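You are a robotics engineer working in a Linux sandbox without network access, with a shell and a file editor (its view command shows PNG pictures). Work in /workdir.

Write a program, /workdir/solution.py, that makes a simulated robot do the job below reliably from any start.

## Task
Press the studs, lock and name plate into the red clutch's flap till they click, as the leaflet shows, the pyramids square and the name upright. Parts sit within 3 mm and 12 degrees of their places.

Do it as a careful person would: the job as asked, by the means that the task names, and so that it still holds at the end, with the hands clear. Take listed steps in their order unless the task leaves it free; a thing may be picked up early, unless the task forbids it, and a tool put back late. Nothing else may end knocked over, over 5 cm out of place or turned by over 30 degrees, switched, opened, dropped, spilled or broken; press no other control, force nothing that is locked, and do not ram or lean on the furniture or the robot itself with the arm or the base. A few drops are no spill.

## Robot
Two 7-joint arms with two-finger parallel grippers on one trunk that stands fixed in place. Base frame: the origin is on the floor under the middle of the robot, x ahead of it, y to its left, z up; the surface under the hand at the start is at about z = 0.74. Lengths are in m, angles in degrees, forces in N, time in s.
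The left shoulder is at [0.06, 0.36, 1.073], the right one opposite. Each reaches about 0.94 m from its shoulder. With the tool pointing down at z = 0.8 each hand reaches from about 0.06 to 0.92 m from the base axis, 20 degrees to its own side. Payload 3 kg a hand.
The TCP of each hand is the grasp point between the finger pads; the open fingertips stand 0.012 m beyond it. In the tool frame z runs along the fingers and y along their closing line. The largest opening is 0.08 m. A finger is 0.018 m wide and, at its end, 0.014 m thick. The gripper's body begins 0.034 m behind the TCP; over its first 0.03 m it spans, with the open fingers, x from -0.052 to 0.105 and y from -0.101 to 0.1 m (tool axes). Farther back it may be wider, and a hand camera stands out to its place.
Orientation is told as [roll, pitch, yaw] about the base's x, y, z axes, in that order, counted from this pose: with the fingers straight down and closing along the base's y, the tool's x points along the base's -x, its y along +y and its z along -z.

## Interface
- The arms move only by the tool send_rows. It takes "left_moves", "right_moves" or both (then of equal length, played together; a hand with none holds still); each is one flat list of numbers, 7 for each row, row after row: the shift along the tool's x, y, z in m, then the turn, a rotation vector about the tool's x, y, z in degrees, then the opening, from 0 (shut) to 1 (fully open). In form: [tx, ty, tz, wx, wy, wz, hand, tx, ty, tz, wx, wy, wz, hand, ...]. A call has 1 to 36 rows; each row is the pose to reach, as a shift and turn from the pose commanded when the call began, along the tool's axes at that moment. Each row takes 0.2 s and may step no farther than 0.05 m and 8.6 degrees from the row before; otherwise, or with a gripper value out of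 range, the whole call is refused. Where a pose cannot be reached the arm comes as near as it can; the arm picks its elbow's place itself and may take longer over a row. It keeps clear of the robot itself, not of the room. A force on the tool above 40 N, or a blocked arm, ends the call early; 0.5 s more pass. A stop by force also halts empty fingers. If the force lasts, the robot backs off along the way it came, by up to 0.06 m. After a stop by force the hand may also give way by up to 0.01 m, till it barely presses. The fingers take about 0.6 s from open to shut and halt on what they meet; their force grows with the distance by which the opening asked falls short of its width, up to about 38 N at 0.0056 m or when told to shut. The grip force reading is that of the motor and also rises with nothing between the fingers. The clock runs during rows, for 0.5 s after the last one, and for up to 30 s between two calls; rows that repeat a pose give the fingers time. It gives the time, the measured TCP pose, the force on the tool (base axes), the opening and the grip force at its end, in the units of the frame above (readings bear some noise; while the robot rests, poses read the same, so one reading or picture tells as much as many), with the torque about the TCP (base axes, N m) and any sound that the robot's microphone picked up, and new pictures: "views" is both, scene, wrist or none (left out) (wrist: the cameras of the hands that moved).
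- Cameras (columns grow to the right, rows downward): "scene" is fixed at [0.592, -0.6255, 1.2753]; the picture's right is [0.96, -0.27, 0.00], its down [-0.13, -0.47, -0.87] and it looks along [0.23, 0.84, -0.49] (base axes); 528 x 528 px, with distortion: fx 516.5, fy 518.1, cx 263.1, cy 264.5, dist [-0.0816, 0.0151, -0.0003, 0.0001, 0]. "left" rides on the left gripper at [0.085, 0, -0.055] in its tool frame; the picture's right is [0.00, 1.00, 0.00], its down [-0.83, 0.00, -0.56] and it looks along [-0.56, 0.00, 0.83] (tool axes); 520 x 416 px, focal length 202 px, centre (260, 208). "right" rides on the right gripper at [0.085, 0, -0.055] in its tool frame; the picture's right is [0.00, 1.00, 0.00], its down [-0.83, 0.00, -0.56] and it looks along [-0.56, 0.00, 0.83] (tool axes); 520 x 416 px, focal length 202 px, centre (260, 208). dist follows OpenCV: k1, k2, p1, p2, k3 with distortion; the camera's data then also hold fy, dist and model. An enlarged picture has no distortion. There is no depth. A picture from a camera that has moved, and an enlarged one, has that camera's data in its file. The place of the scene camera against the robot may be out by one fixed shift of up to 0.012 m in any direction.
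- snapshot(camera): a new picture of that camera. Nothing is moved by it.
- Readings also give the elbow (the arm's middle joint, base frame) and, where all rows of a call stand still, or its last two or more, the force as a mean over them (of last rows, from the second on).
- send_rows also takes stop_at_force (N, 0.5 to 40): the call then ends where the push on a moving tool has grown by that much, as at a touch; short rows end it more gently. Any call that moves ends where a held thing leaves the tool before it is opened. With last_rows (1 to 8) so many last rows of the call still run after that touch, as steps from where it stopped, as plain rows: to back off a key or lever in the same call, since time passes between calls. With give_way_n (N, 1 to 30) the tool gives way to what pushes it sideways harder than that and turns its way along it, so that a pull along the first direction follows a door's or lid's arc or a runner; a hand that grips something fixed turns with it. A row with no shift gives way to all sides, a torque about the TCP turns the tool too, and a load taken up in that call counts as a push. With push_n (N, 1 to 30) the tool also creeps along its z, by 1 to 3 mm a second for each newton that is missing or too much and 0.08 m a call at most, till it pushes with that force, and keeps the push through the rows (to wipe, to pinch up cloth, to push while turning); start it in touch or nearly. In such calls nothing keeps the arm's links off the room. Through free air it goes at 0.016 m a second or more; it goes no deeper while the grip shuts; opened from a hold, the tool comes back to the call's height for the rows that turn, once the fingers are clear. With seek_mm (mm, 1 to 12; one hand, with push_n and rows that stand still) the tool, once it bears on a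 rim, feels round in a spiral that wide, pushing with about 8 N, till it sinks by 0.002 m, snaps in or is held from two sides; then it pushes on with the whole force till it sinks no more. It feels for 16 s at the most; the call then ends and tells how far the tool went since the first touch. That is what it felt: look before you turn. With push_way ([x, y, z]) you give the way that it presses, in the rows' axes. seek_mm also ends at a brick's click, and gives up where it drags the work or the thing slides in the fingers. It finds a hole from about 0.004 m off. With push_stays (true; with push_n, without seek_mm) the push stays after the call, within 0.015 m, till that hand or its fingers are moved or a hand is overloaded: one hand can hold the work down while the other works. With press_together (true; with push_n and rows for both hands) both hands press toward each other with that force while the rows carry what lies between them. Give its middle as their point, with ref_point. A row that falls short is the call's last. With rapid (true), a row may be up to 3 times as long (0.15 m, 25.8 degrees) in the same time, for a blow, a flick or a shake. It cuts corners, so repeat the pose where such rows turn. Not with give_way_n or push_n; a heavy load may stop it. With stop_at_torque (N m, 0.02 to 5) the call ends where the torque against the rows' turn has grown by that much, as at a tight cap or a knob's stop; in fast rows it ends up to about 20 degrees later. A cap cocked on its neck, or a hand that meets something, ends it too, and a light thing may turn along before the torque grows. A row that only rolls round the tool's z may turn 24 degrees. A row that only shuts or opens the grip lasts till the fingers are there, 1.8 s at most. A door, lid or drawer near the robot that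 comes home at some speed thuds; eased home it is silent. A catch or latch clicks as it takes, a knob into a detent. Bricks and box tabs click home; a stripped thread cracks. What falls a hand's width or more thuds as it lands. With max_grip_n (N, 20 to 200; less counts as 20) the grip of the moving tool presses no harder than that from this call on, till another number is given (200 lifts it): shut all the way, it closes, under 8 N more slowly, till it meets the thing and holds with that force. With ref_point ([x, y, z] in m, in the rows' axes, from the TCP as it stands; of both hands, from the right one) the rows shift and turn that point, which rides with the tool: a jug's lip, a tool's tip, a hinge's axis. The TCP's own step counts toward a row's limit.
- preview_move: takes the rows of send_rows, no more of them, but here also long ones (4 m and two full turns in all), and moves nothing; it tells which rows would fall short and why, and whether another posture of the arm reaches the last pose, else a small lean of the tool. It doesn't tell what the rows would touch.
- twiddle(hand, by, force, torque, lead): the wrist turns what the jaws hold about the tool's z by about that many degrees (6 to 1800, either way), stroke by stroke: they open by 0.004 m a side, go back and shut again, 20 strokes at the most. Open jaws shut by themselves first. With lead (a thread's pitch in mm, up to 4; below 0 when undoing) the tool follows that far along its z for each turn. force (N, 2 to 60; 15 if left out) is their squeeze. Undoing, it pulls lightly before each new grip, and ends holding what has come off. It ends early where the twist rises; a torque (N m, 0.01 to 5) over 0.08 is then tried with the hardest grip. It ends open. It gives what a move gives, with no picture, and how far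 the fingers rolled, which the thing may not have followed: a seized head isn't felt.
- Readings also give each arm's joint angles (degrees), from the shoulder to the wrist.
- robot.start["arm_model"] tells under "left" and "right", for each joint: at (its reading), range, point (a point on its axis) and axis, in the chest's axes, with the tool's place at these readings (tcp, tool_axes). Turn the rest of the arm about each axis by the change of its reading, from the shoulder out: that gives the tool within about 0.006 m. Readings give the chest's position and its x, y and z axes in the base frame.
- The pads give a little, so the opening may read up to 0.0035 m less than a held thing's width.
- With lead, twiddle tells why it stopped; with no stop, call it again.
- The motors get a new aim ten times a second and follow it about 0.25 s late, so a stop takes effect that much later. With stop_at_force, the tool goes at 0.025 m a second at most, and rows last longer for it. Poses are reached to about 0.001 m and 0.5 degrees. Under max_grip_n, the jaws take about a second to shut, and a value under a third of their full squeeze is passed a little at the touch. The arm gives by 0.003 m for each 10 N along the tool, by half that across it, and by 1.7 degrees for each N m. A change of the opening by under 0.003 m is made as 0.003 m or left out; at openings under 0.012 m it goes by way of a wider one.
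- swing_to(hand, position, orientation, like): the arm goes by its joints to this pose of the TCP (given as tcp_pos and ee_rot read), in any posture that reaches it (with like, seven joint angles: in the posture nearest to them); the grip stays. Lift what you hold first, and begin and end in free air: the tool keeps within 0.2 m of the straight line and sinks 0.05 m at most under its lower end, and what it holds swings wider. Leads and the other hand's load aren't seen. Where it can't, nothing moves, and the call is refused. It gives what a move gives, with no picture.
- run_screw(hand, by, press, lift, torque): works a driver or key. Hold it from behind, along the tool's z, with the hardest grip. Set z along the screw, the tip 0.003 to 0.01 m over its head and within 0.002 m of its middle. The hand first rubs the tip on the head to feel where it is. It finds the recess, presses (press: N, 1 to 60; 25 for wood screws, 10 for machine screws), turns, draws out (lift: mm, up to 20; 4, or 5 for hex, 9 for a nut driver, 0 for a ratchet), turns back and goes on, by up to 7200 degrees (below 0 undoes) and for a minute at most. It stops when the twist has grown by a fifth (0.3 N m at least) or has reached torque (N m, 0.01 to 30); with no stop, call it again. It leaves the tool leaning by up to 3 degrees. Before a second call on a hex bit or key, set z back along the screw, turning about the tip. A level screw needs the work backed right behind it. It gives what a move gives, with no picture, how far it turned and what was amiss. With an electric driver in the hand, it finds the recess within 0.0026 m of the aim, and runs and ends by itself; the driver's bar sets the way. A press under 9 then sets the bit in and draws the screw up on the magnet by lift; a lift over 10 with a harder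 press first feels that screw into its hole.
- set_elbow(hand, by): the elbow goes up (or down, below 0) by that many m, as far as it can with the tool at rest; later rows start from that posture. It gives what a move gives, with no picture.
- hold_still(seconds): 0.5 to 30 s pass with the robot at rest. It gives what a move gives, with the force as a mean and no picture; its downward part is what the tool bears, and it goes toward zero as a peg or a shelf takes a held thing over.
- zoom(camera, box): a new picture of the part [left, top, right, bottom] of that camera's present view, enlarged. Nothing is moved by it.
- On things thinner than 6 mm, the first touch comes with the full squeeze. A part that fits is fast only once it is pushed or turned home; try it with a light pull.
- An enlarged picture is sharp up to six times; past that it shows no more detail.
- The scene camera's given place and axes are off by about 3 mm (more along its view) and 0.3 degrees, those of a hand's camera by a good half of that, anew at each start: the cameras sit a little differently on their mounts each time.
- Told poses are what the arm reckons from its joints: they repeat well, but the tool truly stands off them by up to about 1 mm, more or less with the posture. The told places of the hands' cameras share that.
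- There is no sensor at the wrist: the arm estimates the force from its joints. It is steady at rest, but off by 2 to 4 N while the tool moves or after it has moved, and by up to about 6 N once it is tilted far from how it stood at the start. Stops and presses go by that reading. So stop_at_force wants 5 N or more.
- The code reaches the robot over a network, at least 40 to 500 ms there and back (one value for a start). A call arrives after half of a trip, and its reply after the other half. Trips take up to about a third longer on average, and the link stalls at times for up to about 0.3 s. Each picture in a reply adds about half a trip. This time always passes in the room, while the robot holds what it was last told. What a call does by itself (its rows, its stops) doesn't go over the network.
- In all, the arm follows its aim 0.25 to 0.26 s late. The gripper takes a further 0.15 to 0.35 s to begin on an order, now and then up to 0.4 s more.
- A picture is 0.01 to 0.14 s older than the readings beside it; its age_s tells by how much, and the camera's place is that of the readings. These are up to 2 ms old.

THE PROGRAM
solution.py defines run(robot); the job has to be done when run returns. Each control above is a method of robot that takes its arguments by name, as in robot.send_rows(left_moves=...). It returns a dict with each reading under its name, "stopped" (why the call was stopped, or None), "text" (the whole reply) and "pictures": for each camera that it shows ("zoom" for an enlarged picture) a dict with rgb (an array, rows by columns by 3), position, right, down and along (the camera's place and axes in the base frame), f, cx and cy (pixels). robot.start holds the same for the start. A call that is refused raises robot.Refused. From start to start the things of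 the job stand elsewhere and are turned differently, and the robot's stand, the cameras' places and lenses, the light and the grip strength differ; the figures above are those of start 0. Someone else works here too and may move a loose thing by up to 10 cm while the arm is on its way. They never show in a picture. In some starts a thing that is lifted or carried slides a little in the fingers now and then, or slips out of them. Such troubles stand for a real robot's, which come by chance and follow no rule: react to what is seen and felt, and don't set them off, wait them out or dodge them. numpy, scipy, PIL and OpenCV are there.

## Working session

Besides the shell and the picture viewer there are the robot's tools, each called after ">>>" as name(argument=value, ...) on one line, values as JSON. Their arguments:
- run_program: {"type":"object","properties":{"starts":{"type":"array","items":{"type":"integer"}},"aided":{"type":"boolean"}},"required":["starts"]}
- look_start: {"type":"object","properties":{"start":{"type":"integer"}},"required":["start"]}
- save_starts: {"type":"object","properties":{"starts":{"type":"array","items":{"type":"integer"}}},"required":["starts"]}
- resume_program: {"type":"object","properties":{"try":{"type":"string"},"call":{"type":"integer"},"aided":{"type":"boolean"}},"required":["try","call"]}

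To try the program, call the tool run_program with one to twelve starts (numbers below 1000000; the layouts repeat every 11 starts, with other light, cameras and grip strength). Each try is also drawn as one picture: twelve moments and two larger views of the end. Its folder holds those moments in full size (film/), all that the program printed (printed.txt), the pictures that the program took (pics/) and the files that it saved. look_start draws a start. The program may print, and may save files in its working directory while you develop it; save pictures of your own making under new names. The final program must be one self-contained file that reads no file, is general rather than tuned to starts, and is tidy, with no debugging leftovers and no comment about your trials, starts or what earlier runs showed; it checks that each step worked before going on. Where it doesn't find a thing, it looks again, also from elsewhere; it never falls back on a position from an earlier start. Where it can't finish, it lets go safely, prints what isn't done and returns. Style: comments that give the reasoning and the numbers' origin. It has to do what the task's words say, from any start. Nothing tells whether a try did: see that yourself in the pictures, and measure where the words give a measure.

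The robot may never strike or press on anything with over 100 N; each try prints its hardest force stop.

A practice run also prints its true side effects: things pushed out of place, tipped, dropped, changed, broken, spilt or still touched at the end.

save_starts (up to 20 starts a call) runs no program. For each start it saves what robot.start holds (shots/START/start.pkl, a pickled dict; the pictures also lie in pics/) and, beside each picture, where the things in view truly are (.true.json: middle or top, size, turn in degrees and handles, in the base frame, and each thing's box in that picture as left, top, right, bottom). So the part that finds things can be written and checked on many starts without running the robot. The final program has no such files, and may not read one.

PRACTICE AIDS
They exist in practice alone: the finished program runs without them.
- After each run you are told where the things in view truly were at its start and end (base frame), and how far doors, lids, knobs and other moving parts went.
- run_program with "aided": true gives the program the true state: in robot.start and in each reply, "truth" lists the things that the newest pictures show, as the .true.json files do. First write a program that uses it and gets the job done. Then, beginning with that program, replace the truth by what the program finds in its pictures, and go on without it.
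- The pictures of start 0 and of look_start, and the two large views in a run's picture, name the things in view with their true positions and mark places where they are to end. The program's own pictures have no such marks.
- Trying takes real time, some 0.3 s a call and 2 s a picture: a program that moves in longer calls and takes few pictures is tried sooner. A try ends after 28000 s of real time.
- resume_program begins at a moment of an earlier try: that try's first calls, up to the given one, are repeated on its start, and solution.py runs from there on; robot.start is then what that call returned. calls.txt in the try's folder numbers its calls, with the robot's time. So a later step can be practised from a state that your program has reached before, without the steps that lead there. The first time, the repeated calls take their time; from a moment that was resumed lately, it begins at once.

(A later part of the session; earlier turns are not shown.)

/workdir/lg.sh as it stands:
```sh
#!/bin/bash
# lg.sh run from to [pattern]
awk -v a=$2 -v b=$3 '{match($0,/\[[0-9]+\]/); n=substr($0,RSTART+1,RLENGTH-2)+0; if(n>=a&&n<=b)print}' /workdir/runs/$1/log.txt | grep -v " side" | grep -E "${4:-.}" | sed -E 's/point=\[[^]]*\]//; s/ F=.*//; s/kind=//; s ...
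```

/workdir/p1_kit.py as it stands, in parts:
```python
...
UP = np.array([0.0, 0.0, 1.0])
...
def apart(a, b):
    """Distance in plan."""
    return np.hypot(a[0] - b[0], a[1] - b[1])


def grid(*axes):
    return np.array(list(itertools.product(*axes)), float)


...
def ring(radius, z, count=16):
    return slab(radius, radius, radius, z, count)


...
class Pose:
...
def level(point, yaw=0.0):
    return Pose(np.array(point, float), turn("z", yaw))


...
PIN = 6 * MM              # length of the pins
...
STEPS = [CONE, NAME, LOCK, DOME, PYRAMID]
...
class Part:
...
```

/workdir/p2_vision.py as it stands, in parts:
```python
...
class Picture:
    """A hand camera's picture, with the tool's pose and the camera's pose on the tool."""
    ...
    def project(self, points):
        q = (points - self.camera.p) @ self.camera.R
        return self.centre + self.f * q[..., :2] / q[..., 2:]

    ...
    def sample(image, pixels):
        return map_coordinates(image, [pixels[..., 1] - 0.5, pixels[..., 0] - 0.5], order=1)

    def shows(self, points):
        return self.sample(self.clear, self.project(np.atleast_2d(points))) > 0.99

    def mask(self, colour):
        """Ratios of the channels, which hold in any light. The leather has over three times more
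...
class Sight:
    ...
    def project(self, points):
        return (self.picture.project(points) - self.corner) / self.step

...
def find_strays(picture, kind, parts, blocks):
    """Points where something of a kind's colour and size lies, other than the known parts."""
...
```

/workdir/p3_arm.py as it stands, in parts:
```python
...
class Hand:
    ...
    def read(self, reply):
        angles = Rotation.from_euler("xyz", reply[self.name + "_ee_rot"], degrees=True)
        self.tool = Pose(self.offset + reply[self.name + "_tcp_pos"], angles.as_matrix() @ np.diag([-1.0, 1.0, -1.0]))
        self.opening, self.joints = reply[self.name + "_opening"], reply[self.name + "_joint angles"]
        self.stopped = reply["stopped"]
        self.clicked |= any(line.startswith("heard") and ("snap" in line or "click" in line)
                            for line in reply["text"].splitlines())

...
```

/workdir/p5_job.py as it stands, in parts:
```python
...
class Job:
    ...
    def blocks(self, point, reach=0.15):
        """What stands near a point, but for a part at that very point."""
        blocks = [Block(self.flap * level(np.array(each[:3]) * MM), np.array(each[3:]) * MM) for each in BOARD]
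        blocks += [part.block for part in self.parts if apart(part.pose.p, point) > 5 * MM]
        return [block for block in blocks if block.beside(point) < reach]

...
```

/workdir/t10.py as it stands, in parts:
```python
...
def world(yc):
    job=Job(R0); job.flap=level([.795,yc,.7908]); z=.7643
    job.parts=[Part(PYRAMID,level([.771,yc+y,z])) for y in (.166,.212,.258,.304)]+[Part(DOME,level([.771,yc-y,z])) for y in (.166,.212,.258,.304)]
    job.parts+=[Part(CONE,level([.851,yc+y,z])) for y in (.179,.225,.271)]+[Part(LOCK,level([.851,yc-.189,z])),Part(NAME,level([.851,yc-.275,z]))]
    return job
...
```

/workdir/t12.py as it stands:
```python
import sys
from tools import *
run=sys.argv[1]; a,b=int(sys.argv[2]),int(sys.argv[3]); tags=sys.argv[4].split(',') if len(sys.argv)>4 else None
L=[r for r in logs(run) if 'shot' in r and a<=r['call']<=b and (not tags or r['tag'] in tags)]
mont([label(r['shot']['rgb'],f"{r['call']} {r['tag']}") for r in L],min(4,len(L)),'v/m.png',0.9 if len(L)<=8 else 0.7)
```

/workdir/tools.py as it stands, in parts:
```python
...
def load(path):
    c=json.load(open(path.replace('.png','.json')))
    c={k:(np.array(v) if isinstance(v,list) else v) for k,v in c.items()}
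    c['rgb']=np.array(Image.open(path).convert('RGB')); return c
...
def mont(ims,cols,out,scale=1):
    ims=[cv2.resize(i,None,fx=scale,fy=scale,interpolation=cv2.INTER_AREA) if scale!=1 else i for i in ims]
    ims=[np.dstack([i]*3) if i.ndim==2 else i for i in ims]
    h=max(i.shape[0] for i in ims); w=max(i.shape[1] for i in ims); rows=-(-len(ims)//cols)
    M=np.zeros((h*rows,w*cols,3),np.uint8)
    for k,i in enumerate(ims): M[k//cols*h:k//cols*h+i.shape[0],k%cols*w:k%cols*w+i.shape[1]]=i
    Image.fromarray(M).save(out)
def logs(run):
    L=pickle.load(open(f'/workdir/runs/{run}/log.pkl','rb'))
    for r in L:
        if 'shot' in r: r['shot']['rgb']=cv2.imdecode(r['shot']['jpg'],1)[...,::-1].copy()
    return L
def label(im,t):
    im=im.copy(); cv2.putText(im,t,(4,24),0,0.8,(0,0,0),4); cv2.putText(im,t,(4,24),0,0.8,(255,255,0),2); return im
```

>>> run_program(starts=[300,301,302,303,306,203,204,206], aided=true)

```text
start 300: the program ran to its end; ended at 555 s after 306 calls; force stops 0; side effects: none; picture: runs/031_start300/film.png
truly, at the start (base frame, m): pyramid stud middle [0.771, 0.276, 0.767], turned -90.0 degrees; pyramid stud middle [0.771, 0.23, 0.767], turned -90.0 degrees; pyramid stud middle [0.771, 0.184, 0.767], turned -90.0 degrees; pyramid stud middle [0.771, 0.138, 0.767], turned -90.0 degrees; dome stud middle [0.771, -0.194, 0.767], turned -90.0 degrees; dome stud middle [0.771, -0.24, 0.767], turned -90.0 degrees; dome stud middle [0.771, -0.286, 0.767], turned -90.0 degrees; dome stud middle [0.771, -0.332, 0.767], turned -90.0 degrees; cone stud middle [0.851, 0.243, 0.768], turned -90.0 degrees; cone stud middle [0.851, 0.197, 0.768], turned -90.0 degrees; cone stud middle [0.851, 0.151, 0.768], turned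 -90.0 degrees; turn lock middle [0.851, -0.217, 0.77], turned -90.0 degrees; name plate middle [0.851, -0.303, 0.764], turned -90.0 degrees; box clutch middle [0.786, -0.028, 0.771], turned -90.0 degrees; clutch board middle [0.826, -0.028, 0.752], turned -90.0 degrees
truly, at the end (base frame, m): pyramid stud middle [0.771, 0.276, 0.767], turned -90.0 degrees; pyramid stud middle [0.771, 0.23, 0.767], turned -90.0 degrees; pyramid stud middle [0.771, 0.184, 0.767], turned -90.0 degrees; pyramid stud middle [0.771, 0.138, 0.767], turned -90.0 degrees; dome stud middle [0.771, -0.194, 0.767], turned -90.0 degrees; dome stud middle [0.771, -0.24, 0.767], turned -90.0 degrees; dome stud middle [0.771, -0.286, 0.767], turned -90.0 degrees; dome stud middle [0.771, -0.332, 0.767], turned -90.0 degrees; cone stud middle [0.811, 0.081, 0.762], turned -88.0 degrees; cone stud middle [0.767, 0.081, 0.762], turned -90.0 degrees; cone stud middle [0.79, 0.081, 0.762], turned -90.0 degrees; turn lock middle [0.851, -0.217, 0.77], turned -90.0 degrees
truly, parts that move: parcel scale switch turns from -7 (shut) to 7 (open) degrees: -7 at the start, -7 to -7 on the way, -7 at the end
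Trying again, as the part slipped out of the left hand.
A cone stud is nowhere to be seen.
Trying again, as the part slipped out of the left hand.
A cone stud is nowhere to be seen.
Trying again, as the part slipped out of the left hand.
A cone stud is nowhere to be seen.
FAILED not every cone stud has clicked home
Not done: 3 x cone stud, 1 x name plate, 1 x turn lock, 4 x dome stud, 4 x pyramid stud.

start 301: the program ran to its end; ended at 441 s after 210 calls; force stops 0; side effects: none; picture: runs/031_start301/film.png
truly, at the start (base frame, m): pyramid stud middle [0.771, 0.276, 0.767], turned -90.0 degrees; pyramid stud middle [0.771, 0.23, 0.767], turned -90.0 degrees; pyramid stud middle [0.771, 0.184, 0.767], turned -90.0 degrees; pyramid stud middle [0.771, 0.138, 0.767], turned -90.0 degrees; dome stud middle [0.771, -0.194, 0.767], turned -90.0 degrees; dome stud middle [0.771, -0.24, 0.767], turned -90.0 degrees; dome stud middle [0.771, -0.286, 0.767], turned -90.0 degrees; dome stud middle [0.771, -0.332, 0.767], turned -90.0 degrees; cone stud middle [0.851, 0.243, 0.768], turned -90.0 degrees; cone stud middle [0.851, 0.197, 0.768], turned -90.0 degrees; cone stud middle [0.851, 0.151, 0.768], turned -90.0 degrees; turn lock middle [0.851, -0.217, 0.77], turned -90.0 degrees; name plate middle [0.851, -0.303, 0.764], turned -90.0 degrees; box clutch middle [0.786, -0.028, 0.771], turned -90.0 degrees; clutch board middle [0.826, -0.028, 0.752], turned -90.0 degrees
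truly, at the end (base frame, m): pyramid stud middle [0.771, 0.276, 0.767], turned -90.0 degrees; pyramid stud middle [0.771, 0.23, 0.767], turned -90.0 degrees; pyramid stud middle [0.771, 0.184, 0.767], turned -90.0 degrees; pyramid stud middle [0.771, 0.138, 0.767], turned -90.0 degrees; dome stud middle [0.771, -0.194, 0.767], turned -90.0 degrees; dome stud middle [0.771, -0.24, 0.767], turned -90.0 degrees; dome stud middle [0.771, -0.286, 0.767], turned -90.0 degrees; dome stud middle [0.771, -0.332, 0.767], turned -90.0 degrees; cone stud middle [0.851, 0.243, 0.768], turned -90.0 degrees; cone stud middle [0.851, 0.197, 0.768], turned -90.0 degrees; cone stud middle [0.851, 0.151, 0.768], turned -90.0 degrees; turn lock middle [0.763, -0.028, 0.796], turned 90.0 degrees; name plate middle [0.825, -0.028, 0.79], turned -90.0 degrees; parcel scale switch middle [0.75, -0.754, 0.945], turned to -7.0 degrees (shut -7.0, open 7.0)
truly, parts that move: parcel scale switch turns from -7 (shut) to 7 (open) degrees: -7 at the start, -7 to -7 on the way, -7 at the end
Trying again, as the part slipped out of the right hand.
Trying again, as the part slipped out of the right hand.
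Trying again, as the part slipped out of the right hand.
Not done: 3 x cone stud, 4 x dome stud, 4 x pyramid stud.

start 302: the program ran to its end; ended at 568 s after 302 calls; force stops 0; side effects: none; picture: runs/031_start302/film.png
truly, at the start (base frame, m): pyramid stud middle [0.771, 0.326, 0.767], turned -90.0 degrees; pyramid stud middle [0.771, 0.28, 0.767], turned -90.0 degrees; pyramid stud middle [0.771, 0.234, 0.767], turned -90.0 degrees; pyramid stud middle [0.771, 0.188, 0.767], turned -90.0 degrees; dome stud middle [0.771, -0.144, 0.767], turned -90.0 degrees; dome stud middle [0.771, -0.19, 0.767], turned -90.0 degrees; dome stud middle [0.771, -0.236, 0.767], turned -90.0 degrees; dome stud middle [0.771, -0.282, 0.767], turned -90.0 degrees; cone stud middle [0.851, 0.293, 0.768], turned -90.0 degrees; cone stud middle [0.851, 0.247, 0.768], turned -90.0 degrees; cone stud middle [0.851, 0.201, 0.768], turned -90.0 degrees; turn lock middle [0.851, -0.167, 0.77], turned -90.0 degrees; name plate middle [0.851, -0.253, 0.764], turned -90.0 degrees; box clutch middle [0.786, 0.022, 0.771], turned -90.0 degrees
truly, at the end (base frame, m): pyramid stud middle [0.771, 0.326, 0.767], turned -90.0 degrees; pyramid stud middle [0.771, 0.28, 0.767], turned -90.0 degrees; pyramid stud middle [0.771, 0.234, 0.767], turned -90.0 degrees; pyramid stud middle [0.771, 0.188, 0.767], turned -90.0 degrees; dome stud middle [0.762, -0.025, 0.793], turned 15.0 degrees; dome stud middle [0.762, 0.069, 0.793], turned -34.0 degrees; dome stud middle [0.824, -0.025, 0.793], turned 170.0 degrees; cone stud middle [0.851, 0.247, 0.768], turned -90.0 degrees; cone stud middle [0.851, 0.201, 0.768], turned -90.0 degrees; turn lock middle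 [0.851, -0.167, 0.77], turned -90.0 degrees; name plate middle [0.851, -0.253, 0.764], turned -90.0 degrees; parcel scale switch middle [0.75, -0.704, 0.945], turned to -7.0 degrees (shut -7.0, open 7.0)
truly, parts that move: parcel scale switch turns from -7 (shut) to 7 (open) degrees: -7 at the start, -7 to -7 on the way, -7 at the end
Trying again, as the part slipped out of the right hand.
Trying again, as the part slipped out of the right hand.
Trying again, as the part slipped out of the right hand.
Trying again, as the part slipped out of the right hand.
Not done: 3 x cone stud, 1 x name plate, 1 x turn lock, 4 x pyramid stud.

start 303: the program ran to its end; ended at 681 s after 335 calls; force stops 0; side effects: none; picture: runs/031_start303/film.png
truly, at the start (base frame, m): pyramid stud middle [0.771, 0.426, 0.767], turned -90.0 degrees; pyramid stud middle [0.771, 0.38, 0.767], turned -90.0 degrees; pyramid stud middle [0.771, 0.334, 0.767], turned -90.0 degrees; pyramid stud middle [0.771, 0.288, 0.767], turned -90.0 degrees; dome stud middle [0.771, -0.044, 0.767], turned -90.0 degrees; dome stud middle [0.771, -0.09, 0.767], turned -90.0 degrees; dome stud middle [0.771, -0.136, 0.767], turned -90.0 degrees; dome stud middle [0.771, -0.182, 0.767], turned -90.0 degrees; cone stud middle [0.851, 0.393, 0.768], turned -90.0 degrees; cone stud middle [0.851, 0.347, 0.768], turned -90.0 degrees; cone stud middle [0.851, 0.301, 0.768], turned -90.0 degrees; turn lock middle [0.851, -0.067, 0.77], turned -90.0 degrees; name plate middle [0.851, -0.153, 0.764], turned -90.0 degrees; box clutch middle [0.786, 0.122, 0.771], turned -90.0 degrees; clutch board middle [0.826, 0.122, 0.752], turned -90.0 degrees
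truly, at the end (base frame, m): pyramid stud middle [0.762, 0.202, 0.793], turned -90.0 degrees; pyramid stud middle [0.762, 0.042, 0.793], turned -180.0 degrees; pyramid stud middle [0.824, 0.042, 0.793], turned 180.0 degrees; pyramid stud middle [0.824, 0.202, 0.793], turned -180.0 degrees; dome stud middle [0.771, -0.044, 0.767], turned -90.0 degrees; dome stud middle [0.771, -0.09, 0.767], turned -90.0 degrees; dome stud middle [0.771, -0.136, 0.767], turned -90.0 degrees; dome stud middle [0.771, -0.182, 0.767], turned -90.0 degrees; cone stud middle [0.851, 0.393, 0.768], turned -90.0 degrees; cone stud middle [0.851, 0.347, 0.768], turned -90.0 degrees; cone stud middle [0.851, 0.301, 0.768], turned -90.0 degrees; turn lock middle [0.851, -0.067, 0.77], turned -90.0 degrees; name plate middle [0.851, -0.153, 0.764], turned -90.0 degrees
truly, parts that move: parcel scale switch turns from -7 (shut) to 7 (open) degrees: -7 at the start, -7 to -7 on the way, -7 at the end
Trying again, as the part slipped out of the left hand.
Trying again, as the part slipped out of the left hand.
Trying again, as the part slipped out of the left hand.
Trying again, as the part slipped out of the left hand.
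Not done: 3 x cone stud, 1 x name plate, 1 x turn lock, 4 x dome stud.

start 306: the program ran to its end; ended at 876 s after 373 calls; force stops 0; side effects: none; picture: runs/031_start306/film.png
truly, at the start (base frame, m): pyramid stud middle [0.771, 0.326, 0.767], turned -90.0 degrees; pyramid stud middle [0.771, 0.28, 0.767], turned -90.0 degrees; pyramid stud middle [0.771, 0.234, 0.767], turned -90.0 degrees; pyramid stud middle [0.771, 0.188, 0.767], turned -90.0 degrees; dome stud middle [0.771, -0.144, 0.767], turned -90.0 degrees; dome stud middle [0.771, -0.19, 0.767], turned -90.0 degrees; dome stud middle [0.771, -0.236, 0.767], turned -90.0 degrees; dome stud middle [0.771, -0.282, 0.767], turned -90.0 degrees; cone stud middle [0.851, 0.293, 0.768], turned -90.0 degrees; cone stud middle [0.851, 0.247, 0.768], turned -90.0 degrees; cone stud middle [0.851, 0.201, 0.768], turned -90.0 degrees; turn lock middle [0.851, -0.167, 0.77], turned -90.0 degrees; name plate middle [0.851, -0.253, 0.764], turned -90.0 degrees
truly, at the end (base frame, m): pyramid stud middle [0.771, 0.326, 0.767], turned -90.0 degrees; pyramid stud middle [0.771, 0.28, 0.767], turned -90.0 degrees; pyramid stud middle [0.771, 0.234, 0.767], turned -90.0 degrees; pyramid stud middle [0.771, 0.188, 0.767], turned -90.0 degrees; dome stud middle [0.762, -0.025, 0.793], turned -25.0 degrees; dome stud middle [0.762, 0.069, 0.793], turned 25.0 degrees; dome stud middle [0.824, -0.025, 0.793], turned 10.0 degrees; dome stud middle [0.824, 0.069, 0.793], turned 27.0 degrees; cone stud middle [0.851, 0.293, 0.768], turned -90.0 degrees; cone stud middle [0.851, 0.247, 0.768], turned -90.0 degrees; cone stud middle [0.851, 0.201, 0.768], turned -90.0 degrees; turn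 lock middle [0.851, -0.167, 0.77], turned -90.0 degrees; name plate middle [0.851, -0.253, 0.764], turned -90.0 degrees; parcel scale switch middle [0.75, -0.704, 0.945], turned to -7.0 degrees (shut -7.0, open 7.0)
truly, parts that move: parcel scale switch turns from -7 (shut) to 7 (open) degrees: -7 at the start, -7 to -7 on the way, -7 at the end
Trying again, as the part slipped out of the right hand.
Trying again, as the part slipped out of the right hand.
Trying again, as the part slipped out of the right hand.
Trying again, as the part slipped out of the right hand.
Not done: 3 x cone stud, 1 x name plate, 1 x turn lock, 4 x pyramid stud.

start 203: the program ran to its end; ended at 841 s after 427 calls; force stops 0; side effects: none; picture: runs/031_start203/film.png
truly, at the start (base frame, m): pyramid stud middle [0.771, 0.326, 0.767], turned -90.0 degrees; pyramid stud middle [0.771, 0.28, 0.767], turned -90.0 degrees; pyramid stud middle [0.771, 0.234, 0.767], turned -90.0 degrees; pyramid stud middle [0.771, 0.188, 0.767], turned -90.0 degrees; dome stud middle [0.771, -0.144, 0.767], turned -90.0 degrees; dome stud middle [0.771, -0.19, 0.767], turned -90.0 degrees; dome stud middle [0.771, -0.236, 0.767], turned -90.0 degrees; dome stud middle [0.771, -0.282, 0.767], turned -90.0 degrees; cone stud middle [0.851, 0.293, 0.768], turned -90.0 degrees; cone stud middle [0.851, 0.247, 0.768], turned -90.0 degrees; cone stud middle [0.851, 0.201, 0.768], turned -90.0 degrees; turn lock middle [0.851, -0.167, 0.77], turned -90.0 degrees; name plate middle [0.851, -0.253, 0.764], turned -90.0 degrees; box clutch middle [0.786, 0.022, 0.771], turned -90.0 degrees
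truly, at the end (base frame, m): pyramid stud middle [0.826, -0.057, 0.793], turned -90.0 degrees; pyramid stud middle [0.764, -0.057, 0.793], turned -90.0 degrees; pyramid stud middle [0.826, 0.103, 0.793], turned -90.0 degrees; pyramid stud middle [0.764, 0.103, 0.793], turned 0.0 degrees; dome stud middle [0.917, 0.056, 0.76], turned -59.0 degrees; dome stud middle [0.764, -0.024, 0.793], turned -45.0 degrees; dome stud middle [0.826, 0.07, 0.793], turned 46.0 degrees; dome stud middle [0.826, -0.024, 0.793], turned -65.0 degrees; cone stud middle [0.795, -0.041, 0.794], turned 45.0 degrees; cone stud middle [0.795, 0.086, 0.794], turned -99.0 degrees; cone stud middle [0.795, 0.023, 0.794], turned -105.0 degrees; turn lock middle [0.764, 0.023, 0.796], turned -90.0 degrees; name plate middle [0.826, 0.023, 0.79], turned -90.0 degrees; parcel scale switch middle [0.75, -0.704, 0.945], turned to -7.0 degrees (shut -7.0, open 7.0)
truly, parts that move: parcel scale switch turns from -7 (shut) to 7 (open) degrees: -7 at the start, -7 to -7 on the way, -7 at the end
Trying again, as the part slipped out of the left hand.
Trying again, as the cone stud did not click.
Trying again, as the part slipped out of the right hand.
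Trying again, as the part slipped out of the right hand.
The fingers can't get at the dome stud at [0.9 0.1 0.8].
FAILED not every dome stud has clicked home
Trying again, as the part slipped out of the left hand.
Not done: 1 x dome stud.

start 204: the program ran to its end; ended at 1086 s after 602 calls; force stops 0; side effects: none; picture: runs/031_start204/film.png
truly, at the start (base frame, m): pyramid stud middle [0.771, 0.426, 0.767], turned -90.0 degrees; pyramid stud middle [0.771, 0.38, 0.767], turned -90.0 degrees; pyramid stud middle [0.771, 0.334, 0.767], turned -90.0 degrees; pyramid stud middle [0.771, 0.288, 0.767], turned -90.0 degrees; dome stud middle [0.771, -0.044, 0.767], turned -90.0 degrees; dome stud middle [0.771, -0.09, 0.767], turned -90.0 degrees; dome stud middle [0.771, -0.136, 0.767], turned -90.0 degrees; dome stud middle [0.771, -0.182, 0.767], turned -90.0 degrees; cone stud middle [0.851, 0.393, 0.768], turned -90.0 degrees; cone stud middle [0.851, 0.347, 0.768], turned -90.0 degrees; cone stud middle [0.851, 0.301, 0.768], turned -90.0 degrees; turn lock middle [0.851, -0.067, 0.77], turned -90.0 degrees; name plate middle [0.851, -0.153, 0.764], turned -90.0 degrees
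truly, at the end (base frame, m): pyramid stud middle [0.761, 0.202, 0.793], turned -180.0 degrees; pyramid stud middle [0.761, 0.042, 0.793], turned 0.0 degrees; pyramid stud middle [0.823, 0.042, 0.793], turned 90.0 degrees; pyramid stud middle [0.823, 0.202, 0.793], turned -92.0 degrees; dome stud middle [0.823, 0.169, 0.793], turned -5.0 degrees; dome stud middle [0.761, 0.169, 0.793], turned -20.0 degrees; dome stud middle [0.761, 0.075, 0.793], turned 8.0 degrees; dome stud middle [0.823, 0.075, 0.793], turned -36.0 degrees; cone stud middle [0.792, 0.186, 0.794], turned -105.0 degrees; cone stud middle [0.792, 0.122, 0.794], turned -110.0 degrees; cone stud middle [0.792, 0.059, 0.794], turned -100.0 degrees; turn lock middle [0.761, 0.122, 0.796], turned -90.0 degrees; name plate middle [0.823, 0.122, 0.79], turned -90.0 degrees; parcel scale switch middle [0.75, -0.604, 0.945], turned to -7.0 degrees (shut -7.0, open 7.0)
truly, parts that move: parcel scale switch turns from -7 (shut) to 7 (open) degrees: -7 at the start, -7 to -7 on the way, -7 at the end
Trying again, as the part slipped out of the right hand.
Trying again, as the part slipped out of the left hand.
Trying again, as the part slipped out of the right hand.
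Trying again, as the part slipped out of the left hand.
Trying again, as the part slipped out of the left hand.
Trying again, as the part slipped out of the left hand.
Trying again, as the pyramid stud did not click.
Trying again, as the part slipped out of the left hand.
All parts have clicked home.

start 206: the program ran to its end; ended at 571 s after 318 calls; force stops 0; side effects: none; picture: runs/031_start206/film.png
truly, at the start (base frame, m): pyramid stud middle [0.771, 0.326, 0.767], turned -90.0 degrees; pyramid stud middle [0.771, 0.28, 0.767], turned -90.0 degrees; pyramid stud middle [0.771, 0.234, 0.767], turned -90.0 degrees; pyramid stud middle [0.771, 0.188, 0.767], turned -90.0 degrees; dome stud middle [0.771, -0.144, 0.767], turned -90.0 degrees; dome stud middle [0.771, -0.19, 0.767], turned -90.0 degrees; dome stud middle [0.771, -0.236, 0.767], turned -90.0 degrees; dome stud middle [0.771, -0.282, 0.767], turned -90.0 degrees; cone stud middle [0.851, 0.293, 0.768], turned -90.0 degrees; cone stud middle [0.851, 0.247, 0.768], turned -90.0 degrees; cone stud middle [0.851, 0.201, 0.768], turned -90.0 degrees; turn lock middle [0.851, -0.167, 0.77], turned -90.0 degrees; name plate middle [0.851, -0.253, 0.764], turned -90.0 degrees
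truly, at the end (base frame, m): pyramid stud middle [0.762, 0.103, 0.793], turned 90.0 degrees; pyramid stud middle [0.762, -0.057, 0.793], turned -90.0 degrees; pyramid stud middle [0.824, 0.102, 0.793], turned -90.0 degrees; dome stud middle [0.762, 0.07, 0.793], turned -65.0 degrees; dome stud middle [0.762, -0.024, 0.793], turned -44.0 degrees; dome stud middle [0.824, 0.069, 0.793], turned -66.0 degrees; cone stud middle [0.793, 0.086, 0.794], turned -95.0 degrees; cone stud middle [0.793, 0.023, 0.794], turned -104.0 degrees; turn lock middle [0.762, 0.023, 0.796], turned -90.0 degrees; name plate middle [0.824, 0.022, 0.79], turned -90.0 degrees; parcel scale switch middle [0.75, -0.704, 0.945], turned to -7.0 degrees (shut -7.0, open 7.0)
truly, parts that move: parcel scale switch turns from -7 (shut) to 7 (open) degrees: -7 at the start, -7 to -7 on the way, -7 at the end
Trying again, as the part slipped out of the right hand.
Trying again, as the part slipped out of the right hand.
Trying again, as the part slipped out of the left hand.
All parts have clicked home.
```

```bash
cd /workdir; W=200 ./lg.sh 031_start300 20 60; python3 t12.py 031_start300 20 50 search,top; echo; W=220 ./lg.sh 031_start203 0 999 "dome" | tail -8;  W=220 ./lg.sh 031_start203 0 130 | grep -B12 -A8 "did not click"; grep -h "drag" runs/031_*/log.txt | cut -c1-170
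```

```text
[21] 43.2 rails count=7
[24] 48.4 rails count=13
[24] 48.4 LEG cone stud hand=left out=-0.25 grip=[ 1.5 -0.4 16.1] off=23.0 play=8.0 tilt=23.0 give=-30 to=[ 0. -63.5] cost=7.0
[27] 55.2 take cone stud part=[851.7 150.7 764.1]/0.0 was=[851.3 151.7 764.1]/0.0 fit=0.96 TRUE-part=[-0.7 0.3 -0.1] yaw -90.0 tilt 0
[30] 58.4 gripped cone stud part=[851.7 150.7 764.1]/0.0 opening=12.2 width=14.0 TRUE-part=[-0.7 0.3 -0.1] yaw -90.0 tilt 0
[33] 62.9 DROP cone stud f=0.55 at=[792.9 80.1 814.5]
[35] 65.6 trouble what=the part slipped out of the left hand
[40] 74.4 flap flap=[794.1 -28.6 791.2]/-0.1 holes=15 TRUE-flap=[ 0.9 0.6 -1.2] yaw -90.0
[43] 80.2 search cone stud points=[[749.4 78.9 758. ] [765.4 82.2 758. ] [789.7 78.5 758. ] [811.1 75.2 758. ]]
[45] 81.4 top cone stud points=[[764.1 53.2 797. ] [793.9 37.6 797. ] [823.1 53.5 797. ]]
[47] 82.5 top cone stud points=[[794.6 37.7 797. ]]
[49] 83.9 top cone stud points=[[753.3 75.9 758. ] [790.2 78.2 758. ]]
[55] 89.5 lying cone stud part=[756.8 77.8 791.6]/144.6 tilt=16.81 fit=-0.1 TRUE-part=[ 33.2 3.2 -33.6] yaw -90.0 tilt 0
[57] 98.2 top cone stud points=[[789.6 79.1 758. ]]
[60] 104.9 search cone stud points=[]

[279] 553.2 give dome stud part=[761.5 -24.2 820.9]/0.1 flap=[793.7 23.8 791.7]/0.1 holes=2 held=[-7.4 0. 14.7] TRUE-part=[ 0.5 -0.8 -0.9] yaw -45.0 tilt 0 TRUE-flap=[ 1.3 -0.8 -1.7] yaw -90.0
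[284] 563.2 LEG dome stud hand=right out=1.98 grip=[ 2.3 0.6 15.9] off=20.0 play=8.0 tilt=20.0 give=40 to=[-31. 47.] cost=6.05
[286] 566.5 take dome stud part=[ 770.8 -143.3 764.5]/0.0 was=[ 770.5 -143.1 764.5]/0.0 fit=0.58 TRUE-part=[ 0.2 -0.7 -0.5] yaw -90.0 tilt 0
[289] 570.8 gripped dome stud part=[ 770.8 -143.3 764.5]/0.0 opening=13.2 width=15.0 TRUE-part=[ 0.2 0.3 -0.5] yaw -90.0 tilt 0
[292] 576.4 DROP dome stud f=0.57 at=[773.4 -19.3 837.2]
[302] 596.7 search dome stud points=[[689.2 213.6 747. ] [919.9 58.9 759. ]]
[305] 604.1 top dome stud points=[[916.4 54.6 759. ]]
[311] 611.5 lying dome stud part=[920.1 57.5 758.8]/-149.5 tilt=90.34 fit=0.68 TRUE-part=[-0.9 -0.2 1.2] yaw -59.0 tilt 90
[69] 137.6 take cone stud part=[588.6 27.5 749.4]/37.1 was=[587.2 25.1 749.4]/37.1 fit=1.09 TRUE-part=[-3. -2.3 -0.5] yaw 136.0 tilt 124
[72] 142.1 gripped cone stud part=[587. 26.1 748.3]/37.1 opening=12.5 width=14.0 TRUE-part=[-1.4 -0.9 0.5] yaw 136.0 tilt 124
[75] 150.6 laid at=[-0. -0.4 2.3] stopped=True
[79] 156.4 search cone stud points=[[584.6 22. 747. ] [721.1 -50.9 759. ] [722. 93.7 759. ]]
[81] 158.3 top cone stud points=[[586. 21.8 747. ]]
[87] 165.7 lying cone stud part=[583.9 21.5 744.3]/-156.0 tilt=0.0 fit=0.98 TRUE-part=[-0.9 0.5 -0.8] yaw 116.0 tilt 44
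[87] 165.7 LEG cone stud hand=right out=2.09 grip=[-2.3 -0.4 15.9] off=20.0 play=8.0 tilt=20.0 give=25 to=[ 0. -63.5] cost=6.0
[90] 181.2 take cone stud part=[581.9 22. 744.3]/-156.0 was=[583.9 21.5 744.3]/-156.0 fit=0.85 TRUE-part=[ 1.1 -0. -0.8] yaw 116.0 tilt 44
[93] 185.6 gripped cone stud part=[582.1 22.2 744.9]/-156.0 opening=12.5 width=14.0 TRUE-part=[ 0.9 0.8 -0.4] yaw 115.0 tilt 44
[96] 190.6 give cone stud part=[794.1 -42.5 820.6]/0.2 flap=[793.9 22.5 791.3]/0.2 holes=4 held=[-8. 0. 14.6] TRUE-part=[ 0.9 0.5 -1.1] yaw 105.0 tilt 44 TRUE-flap=[ 1.1 -0.5 -1.3] yaw -90.0
[98] 195.0 touch at=[0.1 0.4 2.7] stopped=True
[99] 197.7 press moved=[ 0.1 0. -1.7] click=False
[99] 197.7 trouble what=the cone stud did not click
[104] 207.6 flap flap=[795.1 22.3 791.4]/-0.2 holes=14 TRUE-flap=[-0.1 -0.3 -1.4] yaw -90.0
[107] 214.7 search cone stud points=[[795.5 -40.1 798. ]]
[109] 216.6 top cone stud points=[[763.5 6.4 798. ] [763.7 -56.4 798. ] [795.5 -39.9 798. ] [822.8 -56.2 798. ]]
[115] 224.2 lying cone stud part=[792.7 -40.4 795.6]/23.2 tilt=40.87 fit=1.18 TRUE-part=[ 0.2 -1.4 -0.2] yaw 104.0 tilt 44
[115] 224.2 LEG cone stud hand=right out=178.57 grip=[-6.9 0.1 8.3] off=32.0 play=8.0 tilt=-26.0 give=0 to=None cost=3.13
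[117] 238.6 take cone stud part=[792.4 -41.9 795.6]/23.2 was=[792.7 -40.4 795.6]/23.2 fit=1.21 TRUE-part=[ 0.5 0. -0.2] yaw 104.0 tilt 44
[120] 243.1 gripped cone stud part=[793.1 -41.6 795.3]/23.2 opening=12.5 width=13.9 TRUE-part=[ 0.8 -0.3 0.1] yaw 104.0 tilt 44
[123] 253.2 laid at=[-0.1 0.1 0.7] stopped=True
[161] 336.2 drag at=[ 0.9 -0.1  1.5] shift=[ 12.5 -21.7   0. ] hand=right off=0.0
[163] 339.0 dragged at=[ 15.  -23.    5.4] stopped=False F=[0.9, 0.3, 0.2],[-2.7, -2.5, 9.6]
[126] 245.2 drag at=[ 0.1  0.3 -1.3] shift=[  4.3 -24.6   0. ] hand=right off=0.0
[128] 248.0 dragged at=[  4.4 -25.   -3.3] stopped=False F=[0.4, -0.9, 0.8],[0.3, 1.6, -3.2]
[196] 372.2 drag at=[ 0.3  0.5 -1.3] shift=[ 12.5 -21.7   0. ] hand=right off=0.0
[198] 374.9 dragged at=[ 12.7 -21.7  -3.1] stopped=False F=[-0.1, 0.7, 0.4],[0.7, 1.4, -0.4]
[275] 516.8 drag at=[ 1.1 -0.1 -0.9] shift=[  4.3 -24.6   0. ] hand=right off=0.0
[277] 519.6 dragged at=[  4.8 -25.2  -2.4] stopped=False F=[-0.7, 0.4, -0.6],[-0.7, 1.2, -0.1]
[50] 97.0 drag at=[0.7 0.6 0.2] shift=[12.5 21.7  0. ] hand=left off=0.0
[52] 100.2 dragged at=[12.  22.5 -2.1] stopped=False F=[0.6, -0.5, 1.7],[1.1, 1.4, -0.5]
[103] 198.3 drag at=[ 1.4 -0.1  1.4] shift=[12.5 21.7  0. ] hand=left off=0.0
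[105] 201.4 dragged at=[13.2 21.1 -1.4] stopped=False F=[-0.5, -1.1, 0.9],[1.2, -2.4, 1.2]
[198] 402.2 drag at=[0.9 0.1 0.9] shift=[19.2 16.1  0. ] hand=left off=0.0
[200] 405.3 dragged at=[19.1 15.7 -1.7] stopped=False F=[-1.5, -0.4, 0.9],[0.9, 0.5, 0.2]
[214] 440.7 drag at=[1.3 0.2 0.4] shift=[12.5 21.7  0. ] hand=left off=0.0
[216] 443.9 dragged at=[12.2 21.5 -1.9] stopped=False F=[-0.4, -1.1, 1.8],[-1.9, -0.6, 0.8]
[287] 584.0 drag at=[ 0.7 -0.5 -0.2] shift=[-12.5  21.7   0. ] hand=left off=0.0
[289] 587.1 dragged at=[-11.4  23.1  -1.2] stopped=False F=[2.1, 0.7, 4.4],[0.6, -2.5, 0.5]
[51] 118.0 drag at=[ 0.8  0.6 -0.6] shift=[ 12.5 -21.7   0. ] hand=right off=0.0
[53] 121.8 dragged at=[ 12.7 -21.2  -2.6] stopped=False F=[-1.9, -2.2, 0.8],[-1.6, 1.1, 1.8]
[154] 363.6 drag at=[ 1.1  0.1 -0.8] shift=[-12.5 -21.7   0. ] hand=right off=0.0
[156] 367.3 dragged at=[-11.9 -21.5  -3. ] stopped=False F=[-0.3, -0.8, -0.8],[-0.2, -0.2, 0.5]
[251] 599.0 drag at=[ 0.1 -0.  -1. ] shift=[-12.5 -21.7   0. ] hand=right off=0.0
[253] 602.8 dragged at=[-12.9 -21.2  -2.7] stopped=False F=[-0.3, -1.6, -0.4],[-0.2, 0.6, 0.4]
```

View /workdir/v/m.png

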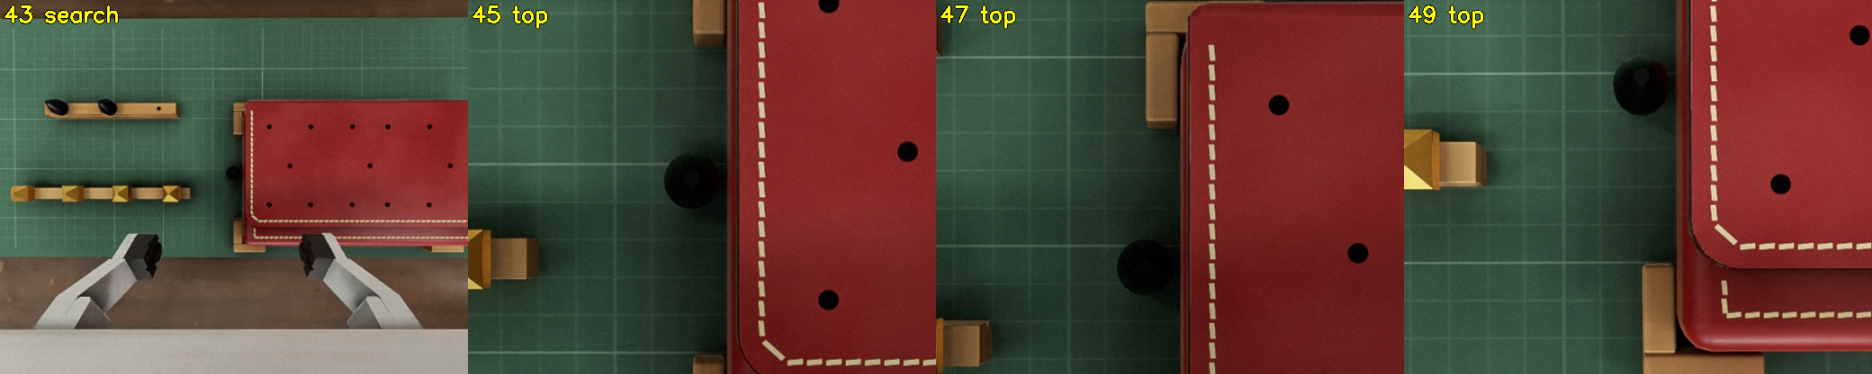

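```bash
cd /workdir && cat tools.py | head -40; cat t15.py; cat > t16.py <<'E'
exec(open('t10.py').read().split("if __name__")[0])
from tools import logs, mont, label
def pic(r): return Picture(r['shot'],Pose(*r['tool']),Pose(*r['mount']),r['opening'])
if __name__=='__main__':
    out=[]
    for a in sys.argv[1:]:
        run,c=a.split(':')
        r=[r for r in logs(run) if 'shot' in r and r['call']==int(c)][0]; P=pic(r)
        m=P.mask('black'); im=(np.clip(P.rgb/255,0,1)**0.5*255).astype(np.uint8)
        out+=[label(im,a),np.dstack([m*255]*3)]
        print(np.median(P.rgb.max(2)))
    mont(out,4,'v/m.png',0.9)
E
python3 t16.py 031_start300:43 031_start300:45 031_start300:47 031_start300:49
```

```text
import json, numpy as np, cv2
from PIL import Image
def load(path):
    c=json.load(open(path.replace('.png','.json')))
    c={k:(np.array(v) if isinstance(v,list) else v) for k,v in c.items()}
    c['rgb']=np.array(Image.open(path).convert('RGB')); return c
def onplane(c,uv,z):
    uv=np.asarray(uv,float)
    d=c['along']+((uv[...,:1]-c['cx'])*c['right']+(uv[...,1:]-c['cy'])*c['down'])/c['f']
    return c['position']+d*((z-c['position'][2])/d[...,2:])
import pickle
def data(s): return pickle.load(open(f'/workdir/runs/009_start{s}/data.pkl','rb'))
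def mont(ims,cols,out,scale=1):
    ims=[cv2.resize(i,None,fx=scale,fy=scale,interpolation=cv2.INTER_AREA) if scale!=1 else i for i in ims]
    ims=[np.dstack([i]*3) if i.ndim==2 else i for i in ims]
    h=max(i.shape[0] for i in ims); w=max(i.shape[1] for i in ims); rows=-(-len(ims)//cols)
    M=np.zeros((h*rows,w*cols,3),np.uint8)
    for k,i in enumerate(ims): M[k//cols*h:k//cols*h+i.shape[0],k%cols*w:k%cols*w+i.shape[1]]=i
    Image.fromarray(M).save(out)
def logs(run):
    L=pickle.load(open(f'/workdir/runs/{run}/log.pkl','rb'))
    for r in L:
        if 'shot' in r: r['shot']['rgb']=cv2.imdecode(r['shot']['jpg'],1)[...,::-1].copy()
    return L
def label(im,t):
    im=im.copy(); cv2.putText(im,t,(4,24),0,0.8,(0,0,0),4); cv2.putText(im,t,(4,24),0,0.8,(255,255,0),2); return im
# refit logged examinations with the present code
exec(open('t10.py').read().split("if __name__")[0])
from tools import *
KIND={k.name:k for k in STEPS}
def pic(r): return Picture(r['shot'],Pose(*r['tool']),Pose(*r['mount']),r['opening'])
for a in sys.argv[1:]:
    run,call=a.split(':'); call=int(call); L=logs(run)
    i=[k for k,r in enumerate(L) if r['tag']=='lying' and r['call']==call][0]; r=L[i]; kind=KIND[r['kind']]
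    P=[pic(x) for x in L[i-4:i]]; flap=[x for x in L[:i] if x['tag']=='flap'][-1]['flap']
    job=world(flap[0][1]); job.flap=Pose(*flap)
    job.parts=[p for p in job.parts if any(apart(t['centre'],p.pose.p)<.004 for x in L[i-5:i] if 'truth' in x for t in x['truth'] if t['name']==p.kind.name)]
    point=min(L[i-4]['points']/1000,key=lambda q:apart(q,r['part'][0]))
    point=triangulate(P,kind,point,job.parts,job.blocks(point))
    pose,fit=fit_lying(P,kind,point,job.blocks(point,.08))
    t=min([t for t in r['truth'] if t['name']==kind.name],key=lambda t:apart(t['centre'],pose.p))
    print(a,point*1000,'err',(np.array(t['centre'])-pose([0,0,(kind.height-PIN)/2]))*1000,'tilt',round(angle(pose.R[:,2],UP),1),t['tilt'],'fit',round(fit,2))
    p=Part(kind,pose,stray=True); job.parts.append(p); t0=time.time(); _,legs=Planner(job,kind).next_route(); l=legs[0]
    print('   ',l and (l.hand.name,round(l.cost,1),l.place is not None,round(l.width*1000),l.grip.inverse()(CORE)*1000),round(time.time()-t0))
103.39314
93.57567
91.13669
90.812935
```

View /workdir/v/m.png

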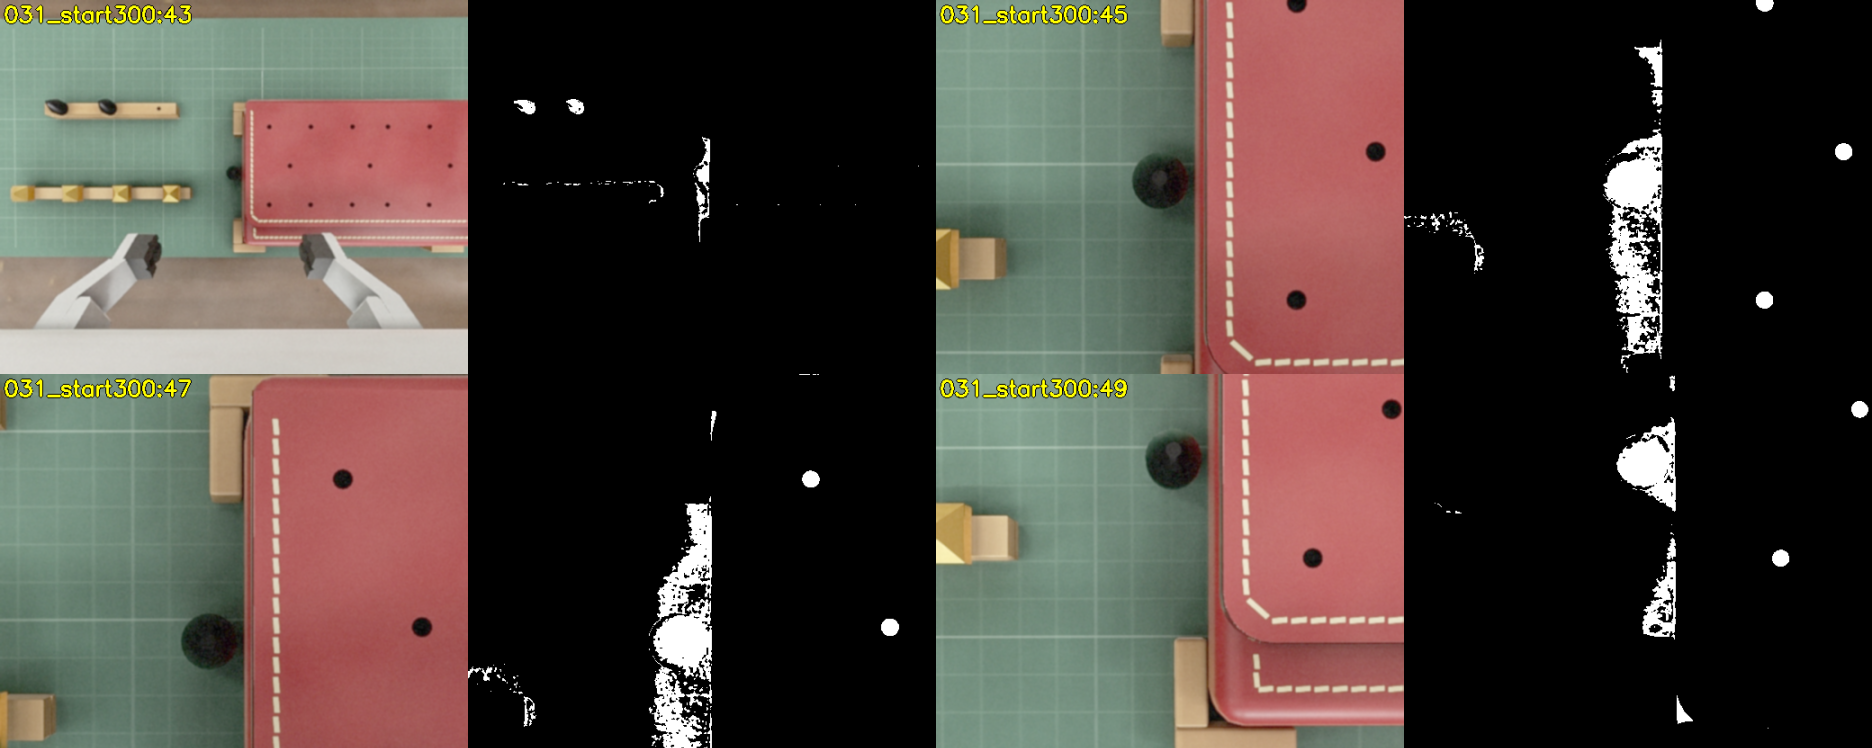

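```bash
cd /workdir && cat > t17.py <<'E'
# recall and false candidates of find_strays over logged search/top pictures
exec(open('t16.py').read().split("if __name__")[0])
import glob,os
KIND={k.name:k for k in STEPS}
def cases(names):
    for d in sorted(glob.glob('runs/0[23][0-9]_start*/log.pkl')):
        run=d.split('/')[1]
        if int(run[:3])<24: continue
        L=logs(run); flap=None; known={}
        for r in L:
            if r['tag']=='flap': flap=Pose(*r['flap'])
            if r['tag'] in('search','top') and r['kind'] in names and r.get('truth'):
                yield run,r,flap
def setup(r,flap):
    kind=KIND[r['kind']]; job=world(flap.p[1]); job.flap=flap; parts=[]; stray=[]
    for t in r['truth']:
        if t['name'] in KIND:
            k=KIND[t['name']]; c=np.array(t['centre']); base=c-(k.height-PIN)/2*UP
            onrail=any(apart(p.pose.p,c)<.007 and p.kind is k for p in job.parts) and abs(base[2]-.764)<.002
            inflap=abs(base[2]-.7905)<.0025
            if t['tilt']<12 and (onrail or inflap): parts.append(Part(k,level(base)))
            elif k is kind: stray.append(c)
    parts+=[p for p in job.parts if all(apart(p.pose.p,q.pose.p)>.01 for q in parts) and not pic(r).shows(p.pose.p[None]).all()]
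    job.parts=parts
    return kind,job,stray
if __name__=='__main__':
    names=[k.name for k in STEPS if k.colour==sys.argv[1]]
    f=f'/tmp/cases_{sys.argv[1]}.pkl'
    if not os.path.exists(f): pickle.dump([(a,b,(c.p,c.R)) for a,b,c in cases(names)],open(f,'wb'))
    C=pickle.load(open(f,'rb')); hit=miss=false=0; M=[]; F=[]
    for run,r,flap in C:
        kind,job,stray=setup(r,Pose(*flap)); P=pic(r)
        pts=find_strays(P,kind,job.parts,job.blocks(P.camera.p,1))
        for c in stray:
            if P.shows(c+grid(*[(-.008,.008)]*3)).all() and apart(c,P.camera.p)<.2:
                if any(apart(c,p)<.012 for p in pts): hit+=1
                else: miss+=1; M.append(f"{run}:{r['call']}{r['tag'][0]}")
        n=sum(all(apart(c,p)>.015 for c in stray) and apart(p,P.camera.p)<.22 for p in pts); false+=n
        if n: F.append(f"{run}:{r['call']}{r['tag'][0]}x{n}")
    print(len(C),'hit',hit,'miss',miss,'false',false); print(*M[:40]); print('false:',*F[:25])
E
python3 t17.py black; python3 - <<'E'
exec(open('t17.py').read().split("if __name__")[0])
C=pickle.load(open('/tmp/cases_black.pkl','rb'))
seen=set()
for run,r,flap in C:
    kind,job,stray=setup(r,Pose(*flap)); P=pic(r)
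    if r['tag']!='top': continue
    most=P.rgb.max(2)+4; usual=np.median(most)
    for c in stray:
        key=(run,tuple((c*100).round()))
        if key in seen or not P.shows(c+grid(*[(-.012,.012)]*3)).all(): continue
        seen.add(key)
        i=P.sample(most,P.project(c+np.vstack([ring(x,0) for x in (1,2,3,4)]))); o=P.sample(most,P.project(c+ring(12,0,48)))
        print(run,r['call'],c.round(3),round(usual),'in',np.percentile(i/usual,[25,50,75,90]).round(2).tolist(),'out',np.percentile(o/usual,[5,25,50]).round(2).tolist())
E
```

```text
Traceback (most recent call last):
  File "/workdir/t17.py", line 2, in <module>
    exec(open('t16.py').read().split("if __name__")[0])
    ~~~~^^^^^^^^^^^^^^^^^^^^^^^^^^^^^^^^^^^^^^^^^^^^^^^
  File "<string>", line 1
    exec(open('t10.py').read().split("
                                     ^
SyntaxError: unterminated string literal (detected at line 1)
Traceback (most recent call last):
  File "<stdin>", line 1, in <module>
  File "<string>", line 2
    exec(open('t16.py').read().split("
                                     ^
SyntaxError: unterminated string literal (detected at line 2)
```

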